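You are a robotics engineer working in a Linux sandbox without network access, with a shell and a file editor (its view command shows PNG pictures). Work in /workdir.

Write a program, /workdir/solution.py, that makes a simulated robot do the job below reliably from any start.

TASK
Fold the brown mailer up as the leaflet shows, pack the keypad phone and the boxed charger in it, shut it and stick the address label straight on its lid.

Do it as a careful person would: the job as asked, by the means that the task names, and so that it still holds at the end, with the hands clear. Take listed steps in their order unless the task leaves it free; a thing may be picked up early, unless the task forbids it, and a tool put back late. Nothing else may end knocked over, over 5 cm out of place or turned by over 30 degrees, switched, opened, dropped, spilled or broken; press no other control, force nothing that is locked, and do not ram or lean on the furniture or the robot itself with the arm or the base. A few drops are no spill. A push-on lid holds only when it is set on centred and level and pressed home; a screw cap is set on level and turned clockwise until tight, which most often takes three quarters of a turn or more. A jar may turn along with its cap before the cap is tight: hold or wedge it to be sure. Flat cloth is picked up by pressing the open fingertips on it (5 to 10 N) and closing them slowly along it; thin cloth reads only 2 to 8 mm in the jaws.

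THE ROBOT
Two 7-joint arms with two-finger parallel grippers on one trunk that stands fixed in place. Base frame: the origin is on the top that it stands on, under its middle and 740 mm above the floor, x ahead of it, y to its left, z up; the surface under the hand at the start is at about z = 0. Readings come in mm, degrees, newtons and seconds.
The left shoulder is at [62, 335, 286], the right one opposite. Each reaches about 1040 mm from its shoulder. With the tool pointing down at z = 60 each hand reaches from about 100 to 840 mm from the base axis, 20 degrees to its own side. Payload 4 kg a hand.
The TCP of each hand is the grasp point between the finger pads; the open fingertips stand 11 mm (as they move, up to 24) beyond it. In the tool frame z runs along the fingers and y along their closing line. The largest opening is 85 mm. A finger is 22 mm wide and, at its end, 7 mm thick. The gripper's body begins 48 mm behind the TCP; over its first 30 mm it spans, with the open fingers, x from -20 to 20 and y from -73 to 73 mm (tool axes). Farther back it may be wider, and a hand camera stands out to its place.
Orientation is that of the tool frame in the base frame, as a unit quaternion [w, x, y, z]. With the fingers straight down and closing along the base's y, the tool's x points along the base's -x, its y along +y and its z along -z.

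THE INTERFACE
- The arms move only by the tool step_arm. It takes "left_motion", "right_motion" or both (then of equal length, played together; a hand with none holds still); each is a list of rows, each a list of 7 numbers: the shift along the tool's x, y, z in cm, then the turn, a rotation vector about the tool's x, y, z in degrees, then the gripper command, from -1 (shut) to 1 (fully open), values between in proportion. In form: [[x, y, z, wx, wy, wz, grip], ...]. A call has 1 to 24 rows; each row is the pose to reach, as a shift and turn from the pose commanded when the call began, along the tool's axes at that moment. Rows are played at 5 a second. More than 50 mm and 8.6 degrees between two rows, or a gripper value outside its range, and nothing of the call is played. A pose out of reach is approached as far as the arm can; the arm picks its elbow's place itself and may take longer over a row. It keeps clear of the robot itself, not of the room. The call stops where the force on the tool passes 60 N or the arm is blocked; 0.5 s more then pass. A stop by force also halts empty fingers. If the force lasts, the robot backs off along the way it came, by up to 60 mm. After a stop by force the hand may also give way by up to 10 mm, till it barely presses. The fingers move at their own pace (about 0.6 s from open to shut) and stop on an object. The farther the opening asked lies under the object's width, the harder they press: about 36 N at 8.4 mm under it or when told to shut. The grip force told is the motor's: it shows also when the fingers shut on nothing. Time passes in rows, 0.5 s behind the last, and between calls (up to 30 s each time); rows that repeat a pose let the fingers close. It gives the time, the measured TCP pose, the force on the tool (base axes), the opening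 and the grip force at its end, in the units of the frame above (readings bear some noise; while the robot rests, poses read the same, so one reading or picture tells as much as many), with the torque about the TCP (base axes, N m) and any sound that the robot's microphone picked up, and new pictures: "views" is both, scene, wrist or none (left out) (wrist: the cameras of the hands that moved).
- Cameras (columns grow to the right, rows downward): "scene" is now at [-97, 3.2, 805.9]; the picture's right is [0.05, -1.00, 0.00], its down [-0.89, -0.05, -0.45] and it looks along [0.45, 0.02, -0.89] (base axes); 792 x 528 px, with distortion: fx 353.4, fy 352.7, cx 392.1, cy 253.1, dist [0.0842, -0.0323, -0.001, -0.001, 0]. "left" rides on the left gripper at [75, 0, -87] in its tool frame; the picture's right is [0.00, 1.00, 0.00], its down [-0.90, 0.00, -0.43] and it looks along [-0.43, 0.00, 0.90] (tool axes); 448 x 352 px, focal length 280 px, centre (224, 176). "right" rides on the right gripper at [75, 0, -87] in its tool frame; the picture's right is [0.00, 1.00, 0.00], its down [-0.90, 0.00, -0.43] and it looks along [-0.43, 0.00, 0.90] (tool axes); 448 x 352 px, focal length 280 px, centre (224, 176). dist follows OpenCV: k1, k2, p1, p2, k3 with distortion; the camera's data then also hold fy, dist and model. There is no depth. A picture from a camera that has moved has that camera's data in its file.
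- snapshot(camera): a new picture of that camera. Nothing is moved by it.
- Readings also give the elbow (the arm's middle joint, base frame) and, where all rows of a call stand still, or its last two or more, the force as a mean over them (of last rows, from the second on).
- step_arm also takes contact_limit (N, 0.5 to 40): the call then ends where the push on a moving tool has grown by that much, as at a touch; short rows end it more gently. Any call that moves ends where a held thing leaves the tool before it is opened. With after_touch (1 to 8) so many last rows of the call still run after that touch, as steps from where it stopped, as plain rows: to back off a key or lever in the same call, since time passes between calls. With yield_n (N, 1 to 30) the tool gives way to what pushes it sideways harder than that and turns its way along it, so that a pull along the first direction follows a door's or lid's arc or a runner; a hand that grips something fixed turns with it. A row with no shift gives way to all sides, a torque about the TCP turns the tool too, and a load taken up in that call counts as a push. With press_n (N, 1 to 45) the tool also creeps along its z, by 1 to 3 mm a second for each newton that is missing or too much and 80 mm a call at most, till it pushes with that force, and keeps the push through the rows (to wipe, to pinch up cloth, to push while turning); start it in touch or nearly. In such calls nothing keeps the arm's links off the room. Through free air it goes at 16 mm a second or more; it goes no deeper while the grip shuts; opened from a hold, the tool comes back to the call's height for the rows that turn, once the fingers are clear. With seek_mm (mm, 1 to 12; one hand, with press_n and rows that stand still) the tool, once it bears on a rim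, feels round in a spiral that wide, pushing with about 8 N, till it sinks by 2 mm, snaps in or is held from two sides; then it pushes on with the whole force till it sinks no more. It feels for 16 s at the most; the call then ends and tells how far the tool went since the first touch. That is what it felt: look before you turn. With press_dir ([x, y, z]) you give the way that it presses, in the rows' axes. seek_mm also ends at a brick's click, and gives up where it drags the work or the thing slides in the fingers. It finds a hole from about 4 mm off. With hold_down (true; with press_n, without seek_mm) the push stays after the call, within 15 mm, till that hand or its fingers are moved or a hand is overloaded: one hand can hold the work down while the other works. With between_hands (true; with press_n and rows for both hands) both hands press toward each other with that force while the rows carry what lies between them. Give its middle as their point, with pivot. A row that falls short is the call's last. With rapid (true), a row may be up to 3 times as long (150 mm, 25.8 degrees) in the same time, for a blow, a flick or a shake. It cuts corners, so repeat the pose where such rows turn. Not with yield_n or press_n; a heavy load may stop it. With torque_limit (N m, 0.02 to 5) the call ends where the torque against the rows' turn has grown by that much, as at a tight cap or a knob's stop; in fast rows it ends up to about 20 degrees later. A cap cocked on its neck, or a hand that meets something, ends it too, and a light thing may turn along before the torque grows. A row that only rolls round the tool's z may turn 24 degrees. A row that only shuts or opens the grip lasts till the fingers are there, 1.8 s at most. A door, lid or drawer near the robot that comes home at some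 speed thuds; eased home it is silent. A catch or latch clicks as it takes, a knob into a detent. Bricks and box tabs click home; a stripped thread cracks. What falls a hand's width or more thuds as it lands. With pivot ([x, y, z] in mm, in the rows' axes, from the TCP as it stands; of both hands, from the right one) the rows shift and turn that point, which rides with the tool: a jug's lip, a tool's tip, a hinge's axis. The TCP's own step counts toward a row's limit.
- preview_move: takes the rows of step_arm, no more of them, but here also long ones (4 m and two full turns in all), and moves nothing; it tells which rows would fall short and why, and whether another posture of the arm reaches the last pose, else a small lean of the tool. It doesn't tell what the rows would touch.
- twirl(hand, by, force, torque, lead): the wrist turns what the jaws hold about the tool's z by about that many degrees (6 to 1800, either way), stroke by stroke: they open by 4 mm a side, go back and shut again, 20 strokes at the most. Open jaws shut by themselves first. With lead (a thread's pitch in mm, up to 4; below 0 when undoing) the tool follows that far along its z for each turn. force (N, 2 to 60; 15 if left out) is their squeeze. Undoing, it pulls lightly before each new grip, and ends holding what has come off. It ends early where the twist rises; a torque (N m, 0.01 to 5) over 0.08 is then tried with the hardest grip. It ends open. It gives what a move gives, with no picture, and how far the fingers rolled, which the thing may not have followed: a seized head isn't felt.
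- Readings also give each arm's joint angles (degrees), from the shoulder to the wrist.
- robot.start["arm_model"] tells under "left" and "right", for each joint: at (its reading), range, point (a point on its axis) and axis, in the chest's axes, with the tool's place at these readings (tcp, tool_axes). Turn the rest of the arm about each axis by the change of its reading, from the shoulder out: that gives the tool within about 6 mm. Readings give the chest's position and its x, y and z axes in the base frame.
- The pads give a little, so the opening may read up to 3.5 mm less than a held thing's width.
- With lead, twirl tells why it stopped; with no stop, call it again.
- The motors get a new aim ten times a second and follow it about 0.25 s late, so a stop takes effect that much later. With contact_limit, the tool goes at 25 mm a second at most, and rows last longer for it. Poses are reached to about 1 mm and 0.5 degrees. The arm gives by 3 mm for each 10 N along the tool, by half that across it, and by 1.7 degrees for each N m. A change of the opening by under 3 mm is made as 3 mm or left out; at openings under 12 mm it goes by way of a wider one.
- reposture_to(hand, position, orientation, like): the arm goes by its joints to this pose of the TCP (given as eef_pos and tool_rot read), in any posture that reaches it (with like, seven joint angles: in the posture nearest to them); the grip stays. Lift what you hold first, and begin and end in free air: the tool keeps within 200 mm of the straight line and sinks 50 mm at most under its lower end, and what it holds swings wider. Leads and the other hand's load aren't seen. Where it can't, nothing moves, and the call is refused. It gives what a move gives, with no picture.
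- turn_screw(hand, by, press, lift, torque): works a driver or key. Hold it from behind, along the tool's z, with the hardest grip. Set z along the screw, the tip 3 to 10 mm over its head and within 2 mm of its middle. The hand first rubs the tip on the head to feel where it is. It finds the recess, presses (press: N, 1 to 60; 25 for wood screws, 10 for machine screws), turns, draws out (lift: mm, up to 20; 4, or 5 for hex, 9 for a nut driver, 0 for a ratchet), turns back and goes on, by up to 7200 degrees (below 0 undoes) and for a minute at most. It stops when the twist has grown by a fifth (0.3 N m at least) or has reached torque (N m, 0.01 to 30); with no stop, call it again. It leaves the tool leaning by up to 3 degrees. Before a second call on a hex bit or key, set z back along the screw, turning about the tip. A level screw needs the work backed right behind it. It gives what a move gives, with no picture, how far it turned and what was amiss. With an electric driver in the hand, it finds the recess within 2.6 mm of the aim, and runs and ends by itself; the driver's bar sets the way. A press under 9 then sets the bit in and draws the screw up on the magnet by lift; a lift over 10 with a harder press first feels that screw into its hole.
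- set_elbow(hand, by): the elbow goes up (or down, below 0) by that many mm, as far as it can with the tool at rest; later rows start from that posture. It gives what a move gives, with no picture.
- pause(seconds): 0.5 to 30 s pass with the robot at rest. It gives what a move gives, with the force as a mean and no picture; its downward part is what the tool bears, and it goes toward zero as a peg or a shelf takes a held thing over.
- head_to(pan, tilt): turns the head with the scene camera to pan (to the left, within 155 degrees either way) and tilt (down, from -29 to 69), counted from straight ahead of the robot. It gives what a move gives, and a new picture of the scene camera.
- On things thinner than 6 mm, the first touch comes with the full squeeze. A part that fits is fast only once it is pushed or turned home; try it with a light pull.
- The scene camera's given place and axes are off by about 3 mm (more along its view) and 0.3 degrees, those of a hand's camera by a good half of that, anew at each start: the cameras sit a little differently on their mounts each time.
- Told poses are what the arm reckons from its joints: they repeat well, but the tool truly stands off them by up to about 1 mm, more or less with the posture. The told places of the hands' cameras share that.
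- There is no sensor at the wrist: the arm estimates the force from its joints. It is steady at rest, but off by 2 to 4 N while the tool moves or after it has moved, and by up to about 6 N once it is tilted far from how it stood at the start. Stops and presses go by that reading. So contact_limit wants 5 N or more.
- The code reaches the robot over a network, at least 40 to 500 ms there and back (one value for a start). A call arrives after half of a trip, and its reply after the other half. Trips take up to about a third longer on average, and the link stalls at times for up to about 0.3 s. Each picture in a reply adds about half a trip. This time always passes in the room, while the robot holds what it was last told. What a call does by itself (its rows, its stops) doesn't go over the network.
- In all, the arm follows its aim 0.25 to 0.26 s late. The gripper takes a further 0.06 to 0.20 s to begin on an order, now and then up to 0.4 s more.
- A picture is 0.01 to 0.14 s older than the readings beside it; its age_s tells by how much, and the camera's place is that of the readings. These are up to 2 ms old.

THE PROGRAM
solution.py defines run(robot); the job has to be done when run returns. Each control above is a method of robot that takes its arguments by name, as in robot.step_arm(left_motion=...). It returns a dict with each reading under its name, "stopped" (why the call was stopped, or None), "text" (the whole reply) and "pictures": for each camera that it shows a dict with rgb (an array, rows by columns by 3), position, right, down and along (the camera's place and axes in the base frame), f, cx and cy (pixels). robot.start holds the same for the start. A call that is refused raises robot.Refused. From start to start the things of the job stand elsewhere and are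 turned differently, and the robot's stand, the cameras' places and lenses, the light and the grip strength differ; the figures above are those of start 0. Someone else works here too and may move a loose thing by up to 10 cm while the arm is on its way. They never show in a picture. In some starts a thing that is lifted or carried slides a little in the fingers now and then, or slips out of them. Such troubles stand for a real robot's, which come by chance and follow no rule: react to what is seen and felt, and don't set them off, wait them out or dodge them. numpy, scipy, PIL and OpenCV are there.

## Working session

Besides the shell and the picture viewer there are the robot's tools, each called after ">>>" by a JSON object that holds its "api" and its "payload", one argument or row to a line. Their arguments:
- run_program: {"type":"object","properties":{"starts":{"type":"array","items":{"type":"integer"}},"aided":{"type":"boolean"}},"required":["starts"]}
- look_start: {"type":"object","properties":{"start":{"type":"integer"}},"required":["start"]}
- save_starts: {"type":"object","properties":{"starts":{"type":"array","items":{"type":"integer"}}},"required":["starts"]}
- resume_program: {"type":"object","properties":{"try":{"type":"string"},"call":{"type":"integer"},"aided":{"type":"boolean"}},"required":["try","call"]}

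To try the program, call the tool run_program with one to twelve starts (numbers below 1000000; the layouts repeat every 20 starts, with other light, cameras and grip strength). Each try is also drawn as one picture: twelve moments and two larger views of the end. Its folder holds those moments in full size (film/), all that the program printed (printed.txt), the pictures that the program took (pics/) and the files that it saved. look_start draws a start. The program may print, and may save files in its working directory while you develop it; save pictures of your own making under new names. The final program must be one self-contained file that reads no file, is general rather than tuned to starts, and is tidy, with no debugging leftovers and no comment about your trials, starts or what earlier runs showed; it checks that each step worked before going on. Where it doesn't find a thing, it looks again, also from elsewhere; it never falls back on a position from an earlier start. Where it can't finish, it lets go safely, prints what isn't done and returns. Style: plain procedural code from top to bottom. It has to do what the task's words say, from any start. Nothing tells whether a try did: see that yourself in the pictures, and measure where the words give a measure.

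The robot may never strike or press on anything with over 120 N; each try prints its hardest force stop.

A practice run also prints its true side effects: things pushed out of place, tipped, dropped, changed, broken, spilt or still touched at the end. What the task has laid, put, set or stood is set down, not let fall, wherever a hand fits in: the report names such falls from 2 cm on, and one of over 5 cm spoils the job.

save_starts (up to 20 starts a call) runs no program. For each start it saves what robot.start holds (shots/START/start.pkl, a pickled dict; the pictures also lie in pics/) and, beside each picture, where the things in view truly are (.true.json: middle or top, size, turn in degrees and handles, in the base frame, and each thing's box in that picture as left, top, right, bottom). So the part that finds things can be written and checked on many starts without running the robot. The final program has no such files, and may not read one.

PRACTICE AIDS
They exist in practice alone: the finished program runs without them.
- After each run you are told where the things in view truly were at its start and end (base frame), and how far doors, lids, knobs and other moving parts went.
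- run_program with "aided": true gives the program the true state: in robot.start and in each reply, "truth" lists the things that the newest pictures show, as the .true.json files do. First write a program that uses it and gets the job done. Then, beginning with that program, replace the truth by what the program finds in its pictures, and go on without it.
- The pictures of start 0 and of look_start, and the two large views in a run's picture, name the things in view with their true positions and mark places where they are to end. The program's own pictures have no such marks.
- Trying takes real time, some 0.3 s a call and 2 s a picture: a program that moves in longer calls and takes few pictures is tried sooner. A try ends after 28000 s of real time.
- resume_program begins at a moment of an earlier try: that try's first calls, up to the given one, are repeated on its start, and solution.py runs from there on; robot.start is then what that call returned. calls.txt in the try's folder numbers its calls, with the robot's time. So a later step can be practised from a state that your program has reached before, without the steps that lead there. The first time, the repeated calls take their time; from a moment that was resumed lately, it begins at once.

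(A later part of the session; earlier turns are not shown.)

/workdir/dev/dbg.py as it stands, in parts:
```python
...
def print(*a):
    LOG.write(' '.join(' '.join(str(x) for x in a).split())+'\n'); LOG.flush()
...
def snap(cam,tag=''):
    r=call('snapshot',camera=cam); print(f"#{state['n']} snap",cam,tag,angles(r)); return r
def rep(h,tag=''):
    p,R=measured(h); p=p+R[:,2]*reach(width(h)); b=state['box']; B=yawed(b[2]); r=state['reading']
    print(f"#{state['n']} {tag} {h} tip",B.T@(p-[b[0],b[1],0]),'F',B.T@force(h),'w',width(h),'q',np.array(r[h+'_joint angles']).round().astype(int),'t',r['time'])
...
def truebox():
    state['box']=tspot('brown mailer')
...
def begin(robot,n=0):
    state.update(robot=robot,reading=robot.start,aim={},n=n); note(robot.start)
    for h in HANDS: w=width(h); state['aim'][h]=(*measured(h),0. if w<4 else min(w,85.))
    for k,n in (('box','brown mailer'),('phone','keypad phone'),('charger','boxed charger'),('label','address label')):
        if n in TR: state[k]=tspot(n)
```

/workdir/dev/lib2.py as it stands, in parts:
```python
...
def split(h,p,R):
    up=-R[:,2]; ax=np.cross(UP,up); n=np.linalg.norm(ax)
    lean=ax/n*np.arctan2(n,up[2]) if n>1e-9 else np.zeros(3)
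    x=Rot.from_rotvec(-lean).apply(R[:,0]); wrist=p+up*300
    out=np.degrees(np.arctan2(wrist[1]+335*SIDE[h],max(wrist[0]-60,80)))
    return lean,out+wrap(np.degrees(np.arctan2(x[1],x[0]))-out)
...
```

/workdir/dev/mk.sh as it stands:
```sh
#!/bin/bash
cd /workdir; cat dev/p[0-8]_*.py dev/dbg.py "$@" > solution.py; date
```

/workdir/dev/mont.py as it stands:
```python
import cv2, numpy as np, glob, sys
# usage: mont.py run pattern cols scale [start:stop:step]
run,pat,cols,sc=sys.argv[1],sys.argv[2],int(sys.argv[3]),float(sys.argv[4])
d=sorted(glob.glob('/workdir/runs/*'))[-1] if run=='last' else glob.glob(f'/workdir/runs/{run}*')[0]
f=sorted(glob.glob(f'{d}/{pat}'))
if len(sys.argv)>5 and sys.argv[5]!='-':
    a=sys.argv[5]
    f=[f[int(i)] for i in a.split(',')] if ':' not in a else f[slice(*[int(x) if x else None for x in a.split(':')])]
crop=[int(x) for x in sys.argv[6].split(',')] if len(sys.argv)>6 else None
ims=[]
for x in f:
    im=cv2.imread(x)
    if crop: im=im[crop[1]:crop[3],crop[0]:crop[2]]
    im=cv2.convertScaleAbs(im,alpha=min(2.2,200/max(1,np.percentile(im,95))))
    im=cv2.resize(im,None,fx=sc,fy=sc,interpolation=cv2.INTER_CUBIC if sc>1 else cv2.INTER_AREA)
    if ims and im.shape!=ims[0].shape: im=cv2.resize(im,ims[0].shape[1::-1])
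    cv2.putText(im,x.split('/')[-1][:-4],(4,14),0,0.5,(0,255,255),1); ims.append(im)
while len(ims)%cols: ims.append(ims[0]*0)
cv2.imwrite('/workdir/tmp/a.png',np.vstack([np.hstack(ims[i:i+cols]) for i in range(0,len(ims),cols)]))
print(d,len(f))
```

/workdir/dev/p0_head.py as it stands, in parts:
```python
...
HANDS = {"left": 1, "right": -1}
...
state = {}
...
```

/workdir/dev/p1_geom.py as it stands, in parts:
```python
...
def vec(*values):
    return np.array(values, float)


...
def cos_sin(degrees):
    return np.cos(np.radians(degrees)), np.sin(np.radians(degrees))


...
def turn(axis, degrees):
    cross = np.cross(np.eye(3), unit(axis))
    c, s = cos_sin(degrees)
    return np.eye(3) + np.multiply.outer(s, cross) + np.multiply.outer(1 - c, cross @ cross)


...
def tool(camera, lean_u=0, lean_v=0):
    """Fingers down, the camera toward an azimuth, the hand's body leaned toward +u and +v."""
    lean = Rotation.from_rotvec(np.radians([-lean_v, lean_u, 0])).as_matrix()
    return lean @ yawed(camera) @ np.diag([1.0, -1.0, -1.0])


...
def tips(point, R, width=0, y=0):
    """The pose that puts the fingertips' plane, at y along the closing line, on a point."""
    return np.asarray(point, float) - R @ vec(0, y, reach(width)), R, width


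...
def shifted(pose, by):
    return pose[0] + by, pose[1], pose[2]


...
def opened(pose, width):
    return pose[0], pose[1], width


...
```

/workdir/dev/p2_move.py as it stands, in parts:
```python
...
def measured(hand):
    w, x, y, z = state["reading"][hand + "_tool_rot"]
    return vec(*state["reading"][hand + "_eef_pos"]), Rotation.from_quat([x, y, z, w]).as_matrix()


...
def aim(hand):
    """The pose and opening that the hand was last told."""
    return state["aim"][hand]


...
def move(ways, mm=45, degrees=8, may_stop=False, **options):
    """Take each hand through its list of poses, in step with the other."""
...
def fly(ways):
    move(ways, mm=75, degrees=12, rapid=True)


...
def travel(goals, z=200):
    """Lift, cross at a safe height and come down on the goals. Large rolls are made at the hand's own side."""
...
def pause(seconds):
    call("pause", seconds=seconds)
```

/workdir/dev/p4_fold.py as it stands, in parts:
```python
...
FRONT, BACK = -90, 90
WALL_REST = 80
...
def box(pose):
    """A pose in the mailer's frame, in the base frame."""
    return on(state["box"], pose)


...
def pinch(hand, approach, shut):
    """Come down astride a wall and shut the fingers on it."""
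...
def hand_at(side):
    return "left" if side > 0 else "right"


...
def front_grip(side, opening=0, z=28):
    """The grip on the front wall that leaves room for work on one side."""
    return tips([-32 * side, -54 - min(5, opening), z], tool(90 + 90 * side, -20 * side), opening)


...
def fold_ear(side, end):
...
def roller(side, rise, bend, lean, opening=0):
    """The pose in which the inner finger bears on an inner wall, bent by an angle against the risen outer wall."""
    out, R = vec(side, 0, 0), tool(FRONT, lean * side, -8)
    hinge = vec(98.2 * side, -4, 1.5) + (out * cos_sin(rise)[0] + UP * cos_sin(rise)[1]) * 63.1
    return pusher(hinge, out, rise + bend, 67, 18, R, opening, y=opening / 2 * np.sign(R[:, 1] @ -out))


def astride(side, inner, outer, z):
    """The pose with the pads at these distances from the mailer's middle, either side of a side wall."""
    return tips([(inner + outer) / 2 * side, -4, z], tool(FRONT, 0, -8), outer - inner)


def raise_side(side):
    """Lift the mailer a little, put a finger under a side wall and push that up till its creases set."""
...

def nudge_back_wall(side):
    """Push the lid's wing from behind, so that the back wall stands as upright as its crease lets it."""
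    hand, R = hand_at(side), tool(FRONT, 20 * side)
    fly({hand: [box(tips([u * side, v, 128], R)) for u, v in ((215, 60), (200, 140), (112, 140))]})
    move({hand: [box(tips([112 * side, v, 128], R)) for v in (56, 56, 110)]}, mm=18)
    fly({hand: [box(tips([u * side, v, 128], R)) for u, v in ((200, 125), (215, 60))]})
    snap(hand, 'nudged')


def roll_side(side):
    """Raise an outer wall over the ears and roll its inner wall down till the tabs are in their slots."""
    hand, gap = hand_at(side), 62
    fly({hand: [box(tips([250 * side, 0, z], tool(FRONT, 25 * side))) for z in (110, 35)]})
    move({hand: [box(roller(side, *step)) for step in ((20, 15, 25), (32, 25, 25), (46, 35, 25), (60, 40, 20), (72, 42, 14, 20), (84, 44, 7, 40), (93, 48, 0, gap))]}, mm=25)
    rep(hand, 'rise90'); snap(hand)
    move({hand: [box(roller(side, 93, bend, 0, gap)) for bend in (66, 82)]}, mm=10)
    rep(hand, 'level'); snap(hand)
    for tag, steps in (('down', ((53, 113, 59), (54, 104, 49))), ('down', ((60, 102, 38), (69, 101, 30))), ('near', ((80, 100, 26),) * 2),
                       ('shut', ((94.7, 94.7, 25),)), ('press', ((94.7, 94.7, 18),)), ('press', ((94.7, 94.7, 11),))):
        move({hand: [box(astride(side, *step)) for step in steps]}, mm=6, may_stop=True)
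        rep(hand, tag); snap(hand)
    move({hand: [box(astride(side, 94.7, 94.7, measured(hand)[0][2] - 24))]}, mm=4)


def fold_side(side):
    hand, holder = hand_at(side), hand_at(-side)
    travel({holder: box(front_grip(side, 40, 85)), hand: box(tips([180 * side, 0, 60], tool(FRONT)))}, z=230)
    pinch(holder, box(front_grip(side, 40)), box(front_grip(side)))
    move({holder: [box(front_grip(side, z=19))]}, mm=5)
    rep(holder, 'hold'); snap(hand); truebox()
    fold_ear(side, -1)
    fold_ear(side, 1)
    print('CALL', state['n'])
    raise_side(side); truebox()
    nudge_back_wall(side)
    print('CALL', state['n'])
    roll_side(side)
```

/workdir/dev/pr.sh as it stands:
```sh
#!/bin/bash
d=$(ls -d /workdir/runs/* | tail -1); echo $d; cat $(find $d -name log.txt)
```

View /workdir/runs/027_start19/film.png

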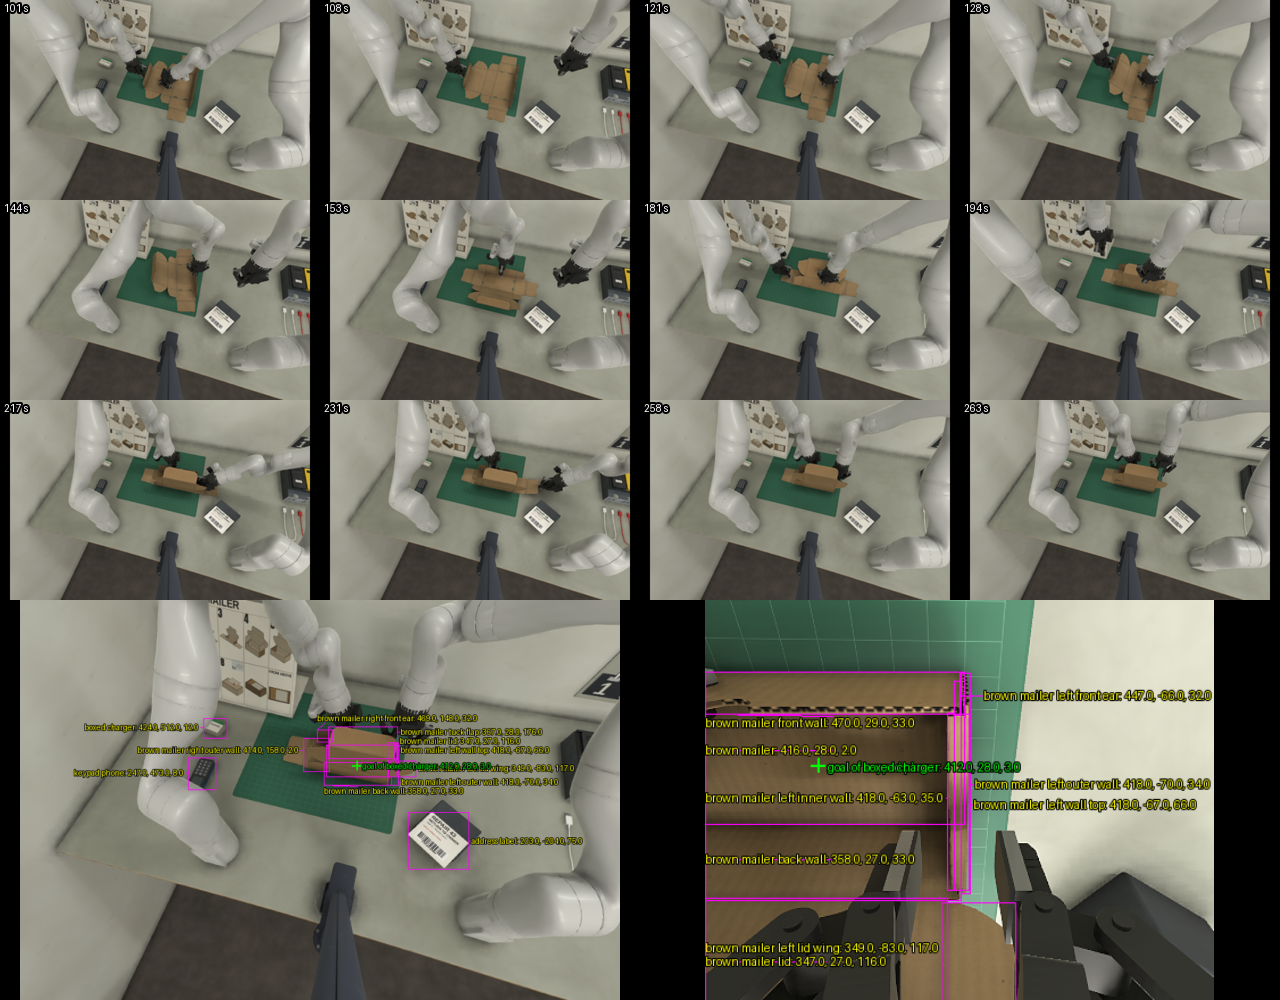

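```bash
cd /workdir && python3 - <<'E'
import re
s=open('dev/p4_fold.py').read()
s=s.replace("""        rep(hand, tag); snap(hand)
    move({hand: [box(astride(side, 94.7, 94.7, measured(hand)[0][2] - 24))]}, mm=4)
""","""        rep(hand, tag); print([l for l in state['reading']['text'].split('\\n') if not l.startswith(('left_','right_'))], [k for k in state['reading'] if not k.startswith(('left','right'))]); snap(hand)
    move({hand: [box(astride(side, 94.7, 94.7, measured(hand)[0][2] - 24))]}, mm=4)
""")
s=s.replace("""    nudge_back_wall(side)
    print('CALL', state['n'])
    roll_side(side)""","""    if side < 0:
        nudge_back_wall(side)
    print('CALL', state['n'])
    roll_side(side)
    move({hand: [opened(aim(hand), 30)], holder: [opened(box(front_grip(side, z=28)), 30)]})
    move({h: [shifted(aim(h), -aim(h)[1][:, 2] * 70)] for h in HANDS}, may_stop=True)""")
open('dev/p4_fold.py','w').write(s)
E
cat > dev/e10.py <<'E'
def run(robot):
    begin(robot,163); state.update(mat=(440,124,0),box=(416,28,91),label=(203,-204,-124),phone=(247,473,1),charger=(424,512,-100))
    print([e for e in robot.start['truth'] if 'left inner' in e['name'] or e['name']=='brown mailer'])
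    move({'left':[box(front_grip(-1))]}); move({'left':[opened(box(front_grip(-1)),30)]})
    move({'left':[shifted(aim('left'),-aim('left')[1][:,2]*70)]}); snap('left','released')
    fold_side(1); snap('left'); snap('right'); snap('scene')
E
dev/mk.sh dev/e10.py
```

```text
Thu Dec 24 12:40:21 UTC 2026
```

>>> {"api": "resume_program", "payload": {
  "try": "027_start19",
  "call": 163,
  "aided": true
}}

```text
start 19: the program ran to its end; ended at 339 s after 60 calls; force stops 0; side effects: none; picture: runs/028_start19/film.png
truly, at the start (base frame, mm): brown mailer middle [315.0, 219.0, 2.0], turned 65.0 degrees; keypad phone middle [247.0, 473.0, 8.0], turned 1.0 degrees; brown mailer inside top [311.0, 220.0, 3.0], turned 65.0 degrees; boxed charger middle [424.0, 512.0, 12.0], turned -100.0 degrees; address label middle [203.0, -204.0, 75.0], turned -124.0 degrees; brown mailer front wall middle [392.0, 182.0, 2.0], turned to 0.0 degrees (shut 90.0, open 0.0); brown mailer left front ear middle [340.0, 75.0, 2.0], turned to -0.0 degrees (shut 90.0, open 0.0); brown mailer left outer wall middle [259.0, 101.0, 2.0], turned to -0.0 degrees (shut 90.0, open 0.0); leaflet middle [632.0, 484.0, 133.0], turned -91.0 degrees; brown mailer right front ear middle [442.0, 290.0, 2.0], turned to -0.0 degrees (shut 90.0, open 0.0); brown mailer right inner wall middle [400.0, 398.0, 2.0], turned to 0.0 degrees (shut 90.0, open 0.0); brown mailer left wall top middle [244.0, 70.0, 2.0], turned to 0.0 degrees (shut 90.0, open 0.0); brown mailer right wall top middle [385.0, 368.0, 2.0], turned to 0.0 degrees (shut 90.0, open 0.0); brown mailer left inner wall middle [229.0, 39.0, 2.0], turned to 0.0 degrees (shut 90.0, open 0.0); brown mailer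 right outer wall middle [371.0, 336.0, 2.0], turned to -0.0 degrees (shut 90.0, open 0.0); brown mailer right back ear middle [290.0, 362.0, 2.0], turned to 0.0 degrees (shut 90.0, open 0.0)
truly, at the end (base frame, mm): brown mailer middle [418.0, 32.0, 2.0], turned 91.0 degrees; keypad phone middle [247.0, 473.0, 8.0], turned 1.0 degrees; brown mailer inside top [414.0, 32.0, 3.0], turned 91.0 degrees; boxed charger middle [424.0, 512.0, 12.0], turned -100.0 degrees; address label middle [203.0, -204.0, 75.0], turned -124.0 degrees; brown mailer right wall top middle [416.0, 127.0, 66.0], turned to 71.0 degrees (shut 90.0, open 0.0); brown mailer left wall top middle [420.0, -63.0, 65.0], turned to 77.0 degrees (shut 90.0, open 0.0); brown mailer right inner wall middle [416.0, 124.0, 36.0], turned to 108.0 degrees (shut 90.0, open 0.0); brown mailer right lid wing middle [347.0, 141.0, 116.0], turned to 1.0 degrees (shut 90.0, open 0.0); brown mailer right outer wall middle [416.0, 131.0, 33.0], turned to 89.8 degrees (shut 90.0, open 0.0); brown mailer right front ear middle [446.0, 128.0, 32.0], turned to 89.5 degrees (shut 90.0, open 0.0); brown mailer left inner wall middle [420.0, -59.0, 35.0], turned to 102.2 degrees (shut 90.0, open 0.0); brown mailer right back ear middle [381.0, 127.0, 34.0], turned to 89.5 degrees (shut 90.0, open 0.0); brown mailer front wall middle [472.0, 34.0, 33.0], turned to 90.2 degrees (shut 90.0, open 0.0); brown mailer left outer wall middle [420.0, -66.0, 33.0], turned to 89.7 degrees (shut 90.0, open 0.0); brown mailer tuck flap middle [370.0, 31.0, 175.0], turned to 82.8 degrees (shut 90.0, open 0.0)
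truly, parts that move: brown mailer front wall turns from 90 (shut) to 0 (open) degrees: 0 at the start, 0 to 90.7 on the way, 90.2 at the end; brown mailer left front ear turns from 90 (shut) to 0 (open) degrees: -0 at the start, -0.9 to 161.4 on the way, 89.5 at the end; brown mailer left outer wall turns from 90 (shut) to 0 (open) degrees: -0 at the start, -0 to 90.5 on the way, 89.7 at the end; brown mailer right front ear turns from 90 (shut) to 0 (open) degrees: -0 at the start, -0.9 to 161.5 on the way, 89.5 at the end; brown mailer right inner wall turns from 90 (shut) to 0 (open) degrees: 0 at the start, 0 to 111.2 on the way, 108 at the end; brown mailer left wall top turns from 90 (shut) to 0 (open) degrees: 0 at the start, 0 to 88.2 on the way, 77 at the end; brown mailer right wall top turns from 90 (shut) to 0 (open) degrees: 0 at the start, -0.8 to 88.7 on the way, 71 at the end; brown mailer left inner wall turns from 90 (shut) to 0 (open) degrees: 0 at the start, 0 to 110.1 on the way, 102.2 at the end
```

```bash
cd /workdir && dev/pr.sh
```

```text
/workdir/runs/028_start19
[{'name': 'brown mailer', 'centre': [416.0, 28.0, 2.0], 'size': [196.0, 108.0, 3.0], 'yaw': 91.0, 'tilt': 0, 'foot_top_z': [0.0, 3.0]}, {'name': 'brown mailer left inner wall', 'centre': [417.0, -63.0, 35.0], 'handles': [[417.0, -63.0, 12.0]], 'moves': 'turns', 'axis': [-1.0, -0.01, 0.0], 'pivot': [418.0, -64.0, 66.0], 'now': 102.2, 'shut_open': [90.0, 0.0]}]
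#167 snap left released FW=90 LBE=90 LFE=90 LIW=102 LOW=90 LWT=77 TF=81 | [415.0, 29.0, 2.0] 91.0 t0
#169 swing right t 272.5
#171 swing left t 277.8
#175 pinch right tip [-31.4 -53.8 28.4] F [-0. -0.5 -0.2] w 2.8 q [ 21 43 -10 102 -24 29 -96] t 284.2
#176 hold right tip [-30.9 -55.1 28. ] F [ 1.4 2.7 17.3] w 2.8 q [ 20 43 -10 102 -24 28 -96] t 285.1
#177 snap left FW=90 LBE=90 LFE=90 LIW=102 LOW=90 LWT=77 | [417.0, 30.0, 2.0] 91.0 t0
#179 ear left tip [ 67.7 -29.4 13.9] F [ 0.6 -0. -0.5] w 0.0 q [ 16 39 -10 112 -11 25 -15] t 289.7
#180 snap left BW=82 FW=90 LBE=90 LFE=90 LIW=102 LOW=90 LWT=77 RFE=161 | [417.0, 30.0, 2.0] 91.0 t0
#183 snap left free FW=90 LBE=90 LFE=90 LIW=102 LOW=90 LWT=77 RFE=93 | [417.0, 31.0, 2.0] 91.0 t0
#185 ear left tip [67.7 35.1 22.4] F [ 4.1 -2.3 1.5] w 0.0 q [-34 63 -46 122 -25 18 28] t 301.3
#186 snap left BW=83 FW=90 LBE=90 LFE=90 LIW=102 LOW=90 LWT=77 RBE=159 RFE=93 | [417.0, 30.0, 2.0] 92.0 t0
#189 snap left free BW=82 FW=90 LBE=90 LFE=90 LIW=102 LOW=90 LWT=77 RBE=92 RFE=93 | [417.0, 30.0, 2.0] 92.0 t0
CALL 189
#191 lifted right tip [-33. -61.5 50.9] F [ 1.8 -0.3 -2.1] w 2.8 q [ 15 50 -11 84 -23 55 -99] t 311.3
#192 snap left BW=82 FW=82 LBE=89 LFE=90 LIW=102 LOW=90 LWT=77 RFE=93 | [418.0, 31.0, 36.0] 91.0 t9
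#194 down right tip [-31.2 -55.3 26.8] F [ 0.4 -0.1 11.1] w 2.8 q [ 20 43 -10 102 -23 28 -96] t 314.7
#195 snap left BW=82 FW=90 LBE=90 LFE=90 LIW=102 LOW=90 LWT=77 RFE=93 RIW=6 ROW=9 RWT=6 | [418.0, 32.0, 2.0] 91.0 t0
#196 rise58 left tip [130.8 -4.4 104.9] F [ 0.4 -1.4 0.2] w 0.0 q [-14 33 -29 111 -11 44 -4] t 317.2
#197 snap left FW=90 LBE=90 LFE=90 LIW=102 LOW=90 LWT=77 RBE=92 RFE=93 RIW=5 ROW=75 RWT=6 | [419.0, 33.0, 2.0] 91.0 t0
#200 snap left free BW=82 FW=90 LBE=90 LFE=90 LIW=102 LOW=90 LWT=77 RFE=93 | [419.0, 33.0, 2.0] 91.0 t0
CALL 200
#202 rise90 left tip [ 92.2 -4.3 101.1] F [ 1.6 -0.8 1.2] w 62.3 q [ 20 33 -9 100 1 54 -30] t 325.2
#203 snap left FW=90 LBE=90 LFE=90 LIW=102 LOW=90 LWT=77 RBE=92 RFE=93 RIW=14 ROW=90 RWT=39 | [419.0, 33.0, 2.0] 91.0 t0
#204 level left tip [77.4 -4.3 73.1] F [-0.1 -0.8 3. ] w 62.3 q [ 22 36 -9 101 1 50 -32] t 326.7
#205 snap left FW=90 LBE=90 LFE=90 LIW=102 LOW=90 LWT=77 RBE=92 RFE=93 RIW=14 ROW=90 RWT=72 | [419.0, 32.0, 2.0] 91.0 t0
#206 down left tip [79.5 -4.1 50.3] F [-0.2 -2.3 4.3] w 49.7 q [ 22 38 -9 102 2 47 -31] t 328.3
['time: 328.3', "left joints allow a turn about the tool's z of: [260.0, -200.0]", 'chest position: [0.2, -0.0, 285.7]', 'chest axes: [[1.0, 0.0, 0.0002], [0.0, 1.0, 0.0], [-0.0002, 0.0, 1.0]]', 'head pan, tilt: [15.1, 63.1]'] ['stopped', 'text', 'time', 'chest position', 'chest axes', 'head pan, tilt', 'truth', 'pictures']
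#207 snap left FW=90 LBE=90 LFE=90 LIW=102 LOW=90 LWT=77 RBE=92 RFE=93 RIW=36 ROW=88 RWT=81 | [418.0, 32.0, 2.0] 91.0 t0
#208 down left tip [83.9 -4. 31.1] F [-1.1 -1.6 4.3] w 31.8 q [ 22 40 -8 102 2 45 -31] t 330.3
['time: 330.3', "left joints allow a turn about the tool's z of: [260.0, -200.0]", 'chest position: [0.2, -0.0, 285.7]', 'chest axes: [[1.0, 0.0, 0.0002], [0.0, 1.0, 0.0], [-0.0002, 0.0, 1.0]]', 'head pan, tilt: [15.1, 63.1]'] ['stopped', 'text', 'time', 'chest position', 'chest axes', 'head pan, tilt', 'truth', 'pictures']
#209 snap left FW=90 LBE=90 LFE=90 LIW=102 LOW=90 LWT=77 RBE=90 RFE=93 RIW=59 ROW=89 RWT=88 | [418.0, 32.0, 2.0] 91.0 t0
#210 near left tip [89.2 -4.2 28. ] F [-0.4 -1.8 5.2] w 20.3 q [ 21 40 -8 103 2 44 -31] t 331.3
['time: 331.3', "left joints allow a turn about the tool's z of: [260.0, -200.0]", 'chest position: [0.2, -0.0, 285.7]', 'chest axes: [[1.0, 0.0, 0.0002], [0.0, 1.0, 0.0], [-0.0002, 0.0, 1.0]]', 'head pan, tilt: [15.1, 63.1]'] ['stopped', 'text', 'time', 'chest position', 'chest axes', 'head pan, tilt', 'truth', 'pictures']
#211 snap left FW=90 LBE=90 LFE=90 LIW=102 LOW=90 LWT=77 RBE=90 RFE=92 RIW=75 ROW=89 RWT=89 | [418.0, 32.0, 2.0] 91.0 t0
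#212 shut left tip [94.6 -4.5 28.9] F [-1.1 2.4 8.9] w 9.1 q [ 21 40 -8 104 2 44 -30] t 332.7
['time: 332.7', "left joints allow a turn about the tool's z of: [260.0, -200.0]", 'chest position: [0.1, -0.0, 285.7]', 'chest axes: [[1.0, 0.0, 0.0003], [0.0, 1.0, 0.0], [-0.0003, 0.0, 1.0]]', 'head pan, tilt: [15.1, 63.1]'] ['stopped', 'text', 'time', 'chest position', 'chest axes', 'head pan, tilt', 'truth', 'pictures']
#213 snap left FW=90 LBE=90 LFE=90 LIW=102 LOW=90 LWT=77 RBE=90 RFE=90 RIW=111 ROW=90 RWT=69 | [418.0, 33.0, 2.0] 91.0 t0
#214 press left tip [94.7 -4.5 28.8] F [ 1.1 4.4 23.5] w 9.1 q [ 21 40 -8 104 2 44 -30] t 333.8
['time: 333.8', "left joints allow a turn about the tool's z of: [260.0, -200.0]", 'chest position: [0.1, -0.0, 285.7]', 'chest axes: [[1.0, 0.0, 0.0005], [0.0, 1.0, 0.0001], [-0.0005, -0.0001, 1.0]]', 'head pan, tilt: [15.1, 63.1]'] ['stopped', 'text', 'time', 'chest position', 'chest axes', 'head pan, tilt', 'truth', 'pictures']
#215 snap left FW=90 LBE=90 LFE=90 LIW=102 LOW=90 LWT=77 RBE=90 RFE=90 RIW=111 ROW=90 RWT=69 | [418.0, 33.0, 2.0] 91.0 t0
#216 press left tip [94.5 -4.5 28.7] F [ 3.2 7.5 41. ] w 9.1 q [ 21 40 -8 104 2 44 -30] t 334.8
['time: 334.8', "left joints allow a turn about the tool's z of: [260.0, -200.0]", 'chest position: [-0.0, -0.0, 285.7]', 'chest axes: [[1.0, 0.0, 0.0007], [0.0, 1.0, 0.0002], [-0.0007, -0.0002, 1.0]]', 'head pan, tilt: [15.1, 63.1]'] ['stopped', 'text', 'time', 'chest position', 'chest axes', 'head pan, tilt', 'truth', 'pictures']
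#217 snap left FW=90 LBE=90 LFE=90 LIW=102 LOW=90 LWT=77 RBE=90 RFE=90 RIW=110 ROW=90 RWT=70 | [418.0, 33.0, 2.0] 91.0 t0
#221 snap left FW=90 LBE=90 LFE=90 LIW=102 LOW=90 LWT=77 RBE=90 RFE=90 RIW=108 ROW=90 RWT=71 | [418.0, 32.0, 2.0] 91.0 t0
#222 snap right FW=90 LFE=90 LIW=102 LOW=90 LWT=77 RBE=90 RFE=90 RIW=108 ROW=90 RWT=71 | [418.0, 32.0, 2.0] 91.0 t0
#223 snap scene FW=90 LIW=102 LOW=90 LWT=77 RBE=90 RFE=90 RIW=108 ROW=90 RWT=71 TF=83 | [418.0, 32.0, 2.0] 91.0 t0
```

```bash
cd /workdir && cat > dev/e11.py <<'E'
def txt(): print([l for l in state['reading']['text'].split('\n') if not l.startswith(('left','right','chest','head'))])
def run(robot):
    begin(robot,223); state.update(mat=(440,124,0),box=(418,32,91),label=(203,-204,-124),phone=(247,473,1),charger=(424,512,-100))
    travel({'right':box(tips([0,-20,60],tool(180,-20)))},z=150); snap('right','look')
    for side in (1,):
        h=hand_at(side); R=tool(FRONT,0,-8)
        travel({h:box(tips([95*side,-4,80],R))},z=130)
        for z in (66,62,58,54,50):
            move({h:[box(tips([95*side,-4,z],R))]},mm=4); rep(h,'top'); txt(); snap('right')
        move({h:[box(tips([95*side,-4,90],R))]},mm=10); snap('right','free')
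E
dev/mk.sh dev/e11.py
```

```text
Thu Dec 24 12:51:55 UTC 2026
```

>>> {"api": "resume_program", "payload": {
  "try": "028_start19",
  "call": 223,
  "aided": true
}}

```text
start 19: the program ran to its end; ended at 350 s after 17 calls; force stops 0; side effects: post box flap is still touched; picture: runs/029_start19/film.png
truly, at the start (base frame, mm): brown mailer middle [315.0, 219.0, 2.0], turned 65.0 degrees; keypad phone middle [247.0, 473.0, 8.0], turned 1.0 degrees; brown mailer inside top [311.0, 220.0, 3.0], turned 65.0 degrees; boxed charger middle [424.0, 512.0, 12.0], turned -100.0 degrees; address label middle [203.0, -204.0, 75.0], turned -124.0 degrees; brown mailer front wall middle [392.0, 182.0, 2.0], turned to 0.0 degrees (shut 90.0, open 0.0); brown mailer left front ear middle [340.0, 75.0, 2.0], turned to -0.0 degrees (shut 90.0, open 0.0); brown mailer left outer wall middle [259.0, 101.0, 2.0], turned to -0.0 degrees (shut 90.0, open 0.0); leaflet middle [632.0, 484.0, 133.0], turned -91.0 degrees; brown mailer right front ear middle [442.0, 290.0, 2.0], turned to -0.0 degrees (shut 90.0, open 0.0); brown mailer right inner wall middle [400.0, 398.0, 2.0], turned to 0.0 degrees (shut 90.0, open 0.0); brown mailer left wall top middle [244.0, 70.0, 2.0], turned to 0.0 degrees (shut 90.0, open 0.0); brown mailer right wall top middle [385.0, 368.0, 2.0], turned to 0.0 degrees (shut 90.0, open 0.0); brown mailer left inner wall middle [229.0, 39.0, 2.0], turned to 0.0 degrees (shut 90.0, open 0.0); brown mailer right outer wall middle [371.0, 336.0, 2.0], turned to -0.0 degrees (shut 90.0, open 0.0); brown mailer right back ear middle [290.0, 362.0, 2.0], turned to 0.0 degrees (shut 90.0, open 0.0)
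truly, at the end (base frame, mm): brown mailer middle [417.0, 34.0, 3.0], turned 90.0 degrees; keypad phone middle [247.0, 473.0, 8.0], turned 1.0 degrees; brown mailer inside top [413.0, 34.0, 5.0], turned 90.0 degrees; boxed charger middle [424.0, 512.0, 12.0], turned -100.0 degrees; address label middle [203.0, -204.0, 75.0], turned -124.0 degrees; brown mailer front wall middle [469.0, 34.0, 37.0], turned to 90.1 degrees (shut 90.0, open 0.0); brown mailer right lid wing middle [350.0, 144.0, 117.0], turned to 1.0 degrees (shut 90.0, open 0.0); brown mailer right inner wall middle [415.0, 125.0, 36.0], turned to 91.0 degrees (shut 90.0, open 0.0); brown mailer right outer wall middle [415.0, 133.0, 35.0], turned to 89.5 degrees (shut 90.0, open 0.0); brown mailer right front ear middle [445.0, 129.0, 35.0], turned to 89.5 degrees (shut 90.0, open 0.0); brown mailer left wall top middle [415.0, -61.0, 67.0], turned to 77.0 degrees (shut 90.0, open 0.0); brown mailer right back ear middle [383.0, 129.0, 34.0], turned to 89.5 degrees (shut 90.0, open 0.0); brown mailer back wall middle [360.0, 34.0, 33.0], turned to 87.2 degrees (shut 90.0, open 0.0); brown mailer lid middle [351.0, 34.0, 116.0], turned to -2.1 degrees (shut 90.0, open 0.0); brown mailer left inner wall middle [416.0, -57.0, 37.0], turned to 102.2 degrees (shut 90.0, open 0.0); brown mailer left front ear middle [446.0, -61.0, 35.0], turned to 89.5 degrees (shut 90.0, open 0.0)
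truly, parts that move: brown mailer front wall turns from 90 (shut) to 0 (open) degrees: 0 at the start, 0 to 90.6 on the way, 90.1 at the end; brown mailer left front ear turns from 90 (shut) to 0 (open) degrees: -0 at the start, -0 to 89.5 on the way, 89.5 at the end; brown mailer left outer wall turns from 90 (shut) to 0 (open) degrees: -0 at the start, -0 to 89.7 on the way, 89.7 at the end; brown mailer right front ear turns from 90 (shut) to 0 (open) degrees: -0 at the start, -0.8 to 161.5 on the way, 89.5 at the end; brown mailer right inner wall turns from 90 (shut) to 0 (open) degrees: 0 at the start, 0 to 111.2 on the way, 91 at the end; brown mailer left wall top turns from 90 (shut) to 0 (open) degrees: 0 at the start, 0 to 77 on the way, 77 at the end; brown mailer right wall top turns from 90 (shut) to 0 (open) degrees: 0 at the start, -0.2 to 88.7 on the way, 71 at the end; brown mailer left inner wall turns from 90 (shut) to 0 (open) degrees: 0 at the start, 0 to 102.3 on the way, 102.2 at the end
```

```bash
cd /workdir && dev/pr.sh; python3 dev/mont.py last 'pics/*_right.png' 2 1.5 0,-1
```

```text
/workdir/runs/029_start19
#226 snap right look BW=83 FW=90 LFE=90 LIW=102 LWT=77 RBE=90 RFE=90 RIW=108 ROW=90 | [419.0, 32.0, 2.0] 91.0 t0
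#229 top left tip [94.1 -4.2 68. ] F [0.2 1.8 4.2] w 0.0 q [ 20 36 -9 102 1 50 -29] t 345.0
['time: 345.0']
#230 snap right BW=83 FW=90 LFE=90 LIW=102 LWT=77 RBE=89 RFE=90 RIW=102 ROW=90 | [419.0, 33.0, 2.0] 91.0 t0
#231 step_arm ['heard: click, click']
#231 top left tip [93.7 -4.2 67.6] F [ 0.4 3.1 11.2] w 0.0 q [ 20 36 -9 102 1 50 -29] t 345.9
['time: 345.9', 'heard: click, click']
#232 snap right BW=83 FW=90 LFE=90 LIW=102 LWT=77 RBE=89 RFE=90 RIW=99 ROW=90 | [419.0, 33.0, 2.0] 91.0 t0
#233 top left tip [93.7 -4.3 67.3] F [ 1.7 5.3 20.4] w 0.0 q [ 20 36 -9 102 1 49 -29] t 346.7
['time: 346.7']
#234 snap right BW=83 FW=90 LFE=90 LIW=102 LWT=77 RBE=90 RFE=90 RIW=98 ROW=90 | [419.0, 33.0, 2.0] 91.0 t0
#235 top left tip [93.2 -4.3 66.9] F [ 1.5 6.6 26.9] w 0.0 q [ 20 36 -9 102 1 49 -29] t 347.6
['time: 347.6']
#236 snap right BW=83 FW=90 LFE=90 LIW=102 LWT=77 RBE=90 RFE=90 RIW=95 ROW=90 | [419.0, 33.0, 2.0] 91.0 t0
#237 top left tip [92.6 -4.4 66.4] F [ 2.6 9. 35.2] w 0.0 q [ 20 36 -9 102 1 49 -29] t 348.4
['time: 348.4']
#238 snap right BW=83 FW=90 LFE=90 LIW=102 LWT=77 RBE=91 RFE=90 RIW=91 ROW=90 | [419.0, 33.0, 2.0] 91.0 t0
#240 snap right free BW=87 FW=90 LFE=90 LIW=102 LWT=77 lid=-2 RBE=90 RFE=90 RIW=91 ROW=90 | [417.0, 34.0, 4.0] 90.0 t2
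/workdir/runs/029_start19 2
```

View /workdir/tmp/a.png

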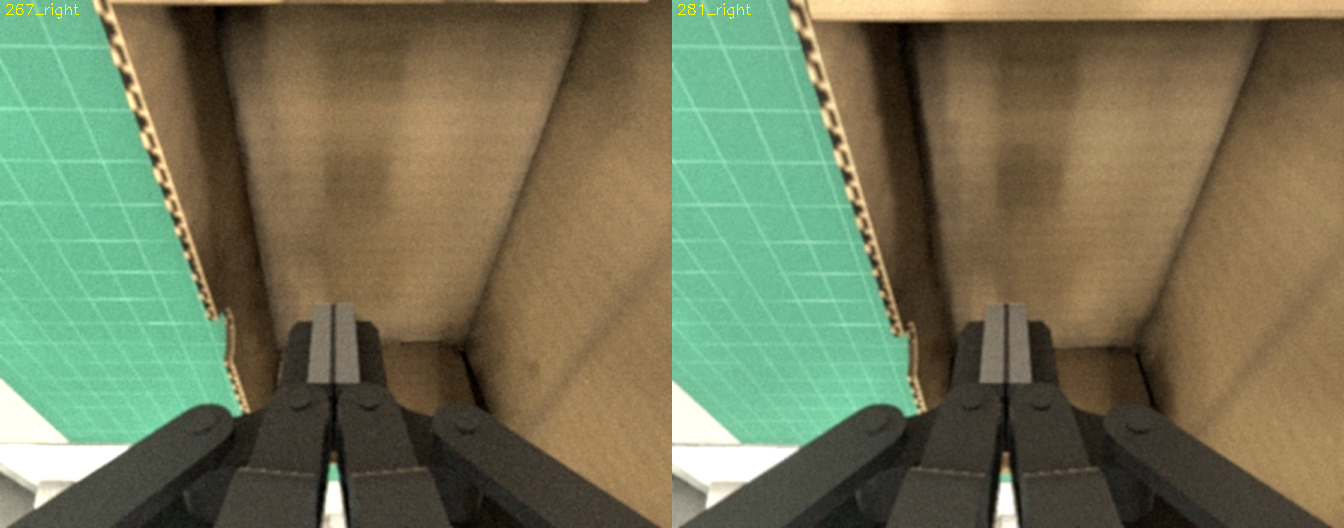

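```bash
cd /workdir && python3 - <<'E'
s=open('dev/p4_fold.py').read()
i=s.index('def roll_side(side):')
s=s[:i]+'''def roll_side(side):
    """Raise an outer wall over the ears and roll its inner wall down against it."""
    hand, gap = hand_at(side), 62
    fly({hand: [box(tips([250 * side, 0, z], tool(FRONT, 25 * side))) for z in (110, 35)]})
    steps = (20, 15, 25), (32, 25, 25), (46, 35, 25), (60, 40, 20), (72, 42, 14, 20), (84, 44, 7, 40), (93, 48, 0, gap)
    move({hand: [box(roller(side, *step)) for step in steps]}, mm=25)
    move({hand: [box(roller(side, 93, bend, 0, gap)) for bend in (66, 82)]}, mm=10)
    for steps in (((53, 113, 59), (54, 104, 49), (60, 102, 38), (69, 101, 30)), ((80, 100, 26),) * 2, ((94.7, 94.7, 25),)):
        move({hand: [box(astride(side, *step)) for step in steps]}, mm=6, may_stop=True)
    rep(hand, 'shut'); snap(hand)
    move({hand: [box(astride(side, 82, 108, 27))]})
    move({hand: [box(astride(side, 82, 108, 78)), box(astride(side, 95, 95, 78))]}, may_stop=True)


def seat_tabs(side):
    """Press on a rolled wall's top, so that its tabs click into their slots."""
    hand = hand_at(side)
    move({hand: [box(astride(side, 95, 95, z)) for z in (78, 70)]})
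    move({hand: [box(astride(side, 95, 95, 52))]}, mm=5)
    rep(hand, 'seated')
    move({hand: [box(astride(side, 95, 95, 85))]}, mm=16)
    snap(hand)


def wing_pusher(side, u, ahead, opening):
    """The pose in which the front finger's pad is so far ahead of the upright lid, at the height of its wings."""
    c, s = cos_sin(WALL_REST + 3)
    R = turn([1, 0, 0], WALL_REST + 3 - 90) @ tool(90 - 90 * side, 55 * side)
    return tips(vec(u * side, 54, 1.5) + vec(0, c, s) * 112 + vec(0, -s, c) * (ahead - opening / 2), R, opening)


def fold_wing(side):
    """Sweep a lid wing forward and in, and squeeze it against the lid till its crease sets."""
    hand = hand_at(side)
    travel({hand: box(wing_pusher(side, 175, -25, 0))}, z=150)
    steps = (124, -25, 0), (124, 0, 0), (122, 22, 25), (114, 38, 55), (100, 42, 72), (82, 40, 72), (68, 34, 64), (56, 24, 44)
    move({hand: [box(wing_pusher(side, *step)) for step in steps]}, mm=12)
    rep(hand, 'swept'); snap(hand)
    move({hand: [box(wing_pusher(side, 55, 11.5, 13))]}, mm=3, may_stop=True)
    rep(hand, 'squeezed'); snap(hand)
    pause(4)
    move({hand: [box(wing_pusher(side, *step)) for step in ((58, 26, 46), (80, 34, 56), (175, 34, 56))]}, mm=25, may_stop=True)
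    snap(hand, 'free')


def bend_lid_back(side):
    """Push the lid back by the edge of its flap, out of the way of the packing."""
    hand, R = hand_at(side), tool(90 - 90 * side, 15 * side)
    fly({hand: [box(tips([u * side, -5, z], R)) for u, z in ((170, 200), (40, 200), (40, 160))]})
    move({hand: [box(tips([40 * side, v, 166], R)) for v in (20, 105)]}, mm=15)
    rep(hand, 'lid back'); snap(hand)
    pause(4)
    move({hand: [box(tips([40 * side, 30, z], R)) for z in (166, 220)]}, mm=25)
    snap(hand, 'free')


def release_front(side):
    holder = hand_at(-side)
    move({holder: [box(front_grip(side))]})
    move({holder: [opened(aim(holder), 30)]})
    move({holder: [shifted(aim(holder), -aim(holder)[1][:, 2] * 70)]}, may_stop=True)


def fold_side(side):
    hand, holder = hand_at(side), hand_at(-side)
    travel({holder: box(front_grip(side, 40, 85)), hand: box(tips([180 * side, 0, 60], tool(FRONT)))}, z=230)
    pinch(holder, box(front_grip(side, 40)), box(front_grip(side)))
    move({holder: [box(front_grip(side, z=19))]}, mm=5)
    rep(holder, 'hold'); snap(hand); truebox()
    fold_ear(side, -1)
    fold_ear(side, 1)
    print('CALL', state['n'])
    raise_side(side); truebox()
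    if side < 0:
        nudge_back_wall(side)
    print('CALL', state['n'])
    roll_side(side); truebox()
    seat_tabs(side)
    print('CALL', state['n'])
    fold_wing(side)
    if side > 0:
        bend_lid_back(side)
    release_front(side)
'''
open('dev/p4_fold.py','w').write(s)
E
cat > dev/e12.py <<'E'
def run(robot):
    begin(robot,163); state.update(mat=(440,124,0),box=(416,28,91),label=(203,-204,-124),phone=(247,473,1),charger=(424,512,-100))
    state['aim']['left']=box(front_grip(-1,z=20))
    move({'right':[box(astride(-1,95,95,95))]})
    seat_tabs(-1); print('CALL', state['n'])
    fold_wing(-1); snap('scene')
E
dev/mk.sh dev/e12.py
```

```text
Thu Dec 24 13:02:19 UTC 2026
```

>>> {"api": "resume_program", "payload": {
  "try": "027_start19",
  "call": 163,
  "aided": true
}}

```text
start 19: the program ran to its end; ended at 291 s after 18 calls; force stops 0; side effects: post box front is still touched; picture: runs/030_start19/film.png
truly, at the start (base frame, mm): brown mailer middle [315.0, 219.0, 2.0], turned 65.0 degrees; keypad phone middle [247.0, 473.0, 8.0], turned 1.0 degrees; brown mailer inside top [311.0, 220.0, 3.0], turned 65.0 degrees; boxed charger middle [424.0, 512.0, 12.0], turned -100.0 degrees; address label middle [203.0, -204.0, 75.0], turned -124.0 degrees; brown mailer front wall middle [392.0, 182.0, 2.0], turned to 0.0 degrees (shut 90.0, open 0.0); brown mailer left front ear middle [340.0, 75.0, 2.0], turned to -0.0 degrees (shut 90.0, open 0.0); brown mailer left outer wall middle [259.0, 101.0, 2.0], turned to -0.0 degrees (shut 90.0, open 0.0); leaflet middle [632.0, 484.0, 133.0], turned -91.0 degrees; brown mailer right front ear middle [442.0, 290.0, 2.0], turned to -0.0 degrees (shut 90.0, open 0.0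); brown mailer right inner wall middle [400.0, 398.0, 2.0], turned to 0.0 degrees (shut 90.0, open 0.0); brown mailer left wall top middle [244.0, 70.0, 2.0], turned to 0.0 degrees (shut 90.0, open 0.0); brown mailer right wall top middle [385.0, 368.0, 2.0], turned to 0.0 degrees (shut 90.0, open 0.0); brown mailer left inner wall middle [229.0, 39.0, 2.0], turned to 0.0 degrees (shut 90.0, open 0.0); brown mailer right outer wall middle [371.0, 336.0, 2.0], turned to -0.0 degrees (shut 90.0, open 0.0); brown mailer right back ear middle [290.0, 362.0, 2.0], turned to 0.0 degrees (shut 90.0, open 0.0)
truly, at the end (base frame, mm): brown mailer middle [416.0, 28.0, 2.0], turned 91.0 degrees; keypad phone middle [247.0, 473.0, 8.0], turned 1.0 degrees; brown mailer inside top [412.0, 28.0, 3.0], turned 91.0 degrees; boxed charger middle [424.0, 512.0, 12.0], turned -100.0 degrees; address label middle [203.0, -204.0, 75.0], turned -124.0 degrees; brown mailer front wall middle [470.0, 29.0, 33.0], turned to 90.6 degrees (shut 90.0, open 0.0); brown mailer right front ear middle [468.0, 148.0, 32.0], turned to -0.8 degrees (shut 90.0, open 0.0); brown mailer left lid wing middle [381.0, -57.0, 119.0], turned to 94.8 degrees (shut 90.0, open 0.0); brown mailer right outer wall middle [414.0, 158.0, 2.0], turned to 0.6 degrees (shut 90.0, open 0.0); brown mailer back wall middle [361.0, 27.0, 33.0], turned to 87.9 degrees (shut 90.0, open 0.0); brown mailer left wall top middle [418.0, -67.0, 65.0], turned to 82.3 degrees (shut 90.0, open 0.0); brown mailer right back ear middle [359.0, 146.0, 32.0], turned to -0.6 degrees (shut 90.0, open 0.0); brown mailer left front ear middle [447.0, -66.0, 32.0], turned to 89.5 degrees (shut 90.0, open 0.0); brown mailer lid middle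 [357.0, 28.0, 117.0], turned to -1.4 degrees (shut 90.0, open 0.0); brown mailer left inner wall middle [418.0, -63.0, 35.0], turned to 97.0 degrees (shut 90.0, open 0.0); brown mailer right wall top middle [413.0, 193.0, 2.0], turned to -0.2 degrees (shut 90.0, open 0.0)
truly, parts that move: brown mailer front wall turns from 90 (shut) to 0 (open) degrees: 0 at the start, 0 to 90.7 on the way, 90.6 at the end; brown mailer left front ear turns from 90 (shut) to 0 (open) degrees: -0 at the start, -0 to 89.8 on the way, 89.5 at the end; brown mailer left outer wall turns from 90 (shut) to 0 (open) degrees: -0 at the start, -0 to 90.3 on the way, 89.6 at the end; brown mailer right front ear turns from 90 (shut) to 0 (open) degrees: -0 at the start, -0.8 to -0 on the way, -0.8 at the end; brown mailer right inner wall turns from 90 (shut) to 0 (open) degrees: 0 at the start, 0 to 0 on the way, 0 at the end; brown mailer left wall top turns from 90 (shut) to 0 (open) degrees: 0 at the start, 0 to 82.5 on the way, 82.3 at the end; brown mailer right wall top turns from 90 (shut) to 0 (open) degrees: 0 at the start, -0.2 to 0 on the way, -0.2 at the end; brown mailer left inner wall turns from 90 (shut) to 0 (open) degrees: 0 at the start, 0 to 102.2 on the way, 97 at the end
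```

```bash
cd /workdir && dev/pr.sh; python3 dev/mont.py last 'pics/*_right.png' 2 1.2
```

```text
/workdir/runs/030_start19
#166 step_arm ['heard: click, click']
#166 seated right tip [-94. -4.2 67.2] F [-4.4 7.6 31.2] w 0.0 q [ 16 42 -26 95 15 54 -46] t 266.4
#168 snap right BW=88 FW=91 LFE=90 LIW=97 LOW=90 LWT=82 TF=81 | [417.0, 29.0, 2.0] 91.0 t0
CALL 168
#170 swing right t 273.5
#172 swing right t 278.1
#174 swept right tip [-56.4 65.2 113.5] F [-0.5 -1.9 -2.2] w 44.4 q [ -2 39 -10 139 -99 49 7] t 282.8
#175 snap right BW=88 FW=90 LBE=90 LIW=97 LLW=152 LOW=90 LWT=82 lid=-3 TF=81 | [415.0, 30.0, 2.0] 90.0 t0
#176 squeezed right tip [-55.3 62.3 112.6] F [-0.8 -1.4 -2.1] w 13.6 q [ -2 39 -10 138 -98 49 6] t 283.8
#177 snap right BW=86 FW=90 LBE=90 LIW=97 LLW=163 LOW=90 LWT=82 lid=-4 TF=81 | [415.0, 30.0, 2.0] 90.0 t0
#180 snap right free BW=88 FW=91 LFE=90 LIW=97 LLW=95 LWT=82 | [416.0, 28.0, 2.0] 91.0 t0
#181 snap scene BW=88 FW=91 LFE=90 LIW=97 LLW=95 LWT=82 | [416.0, 28.0, 2.0] 91.0 t0
/workdir/runs/030_start19 5
```

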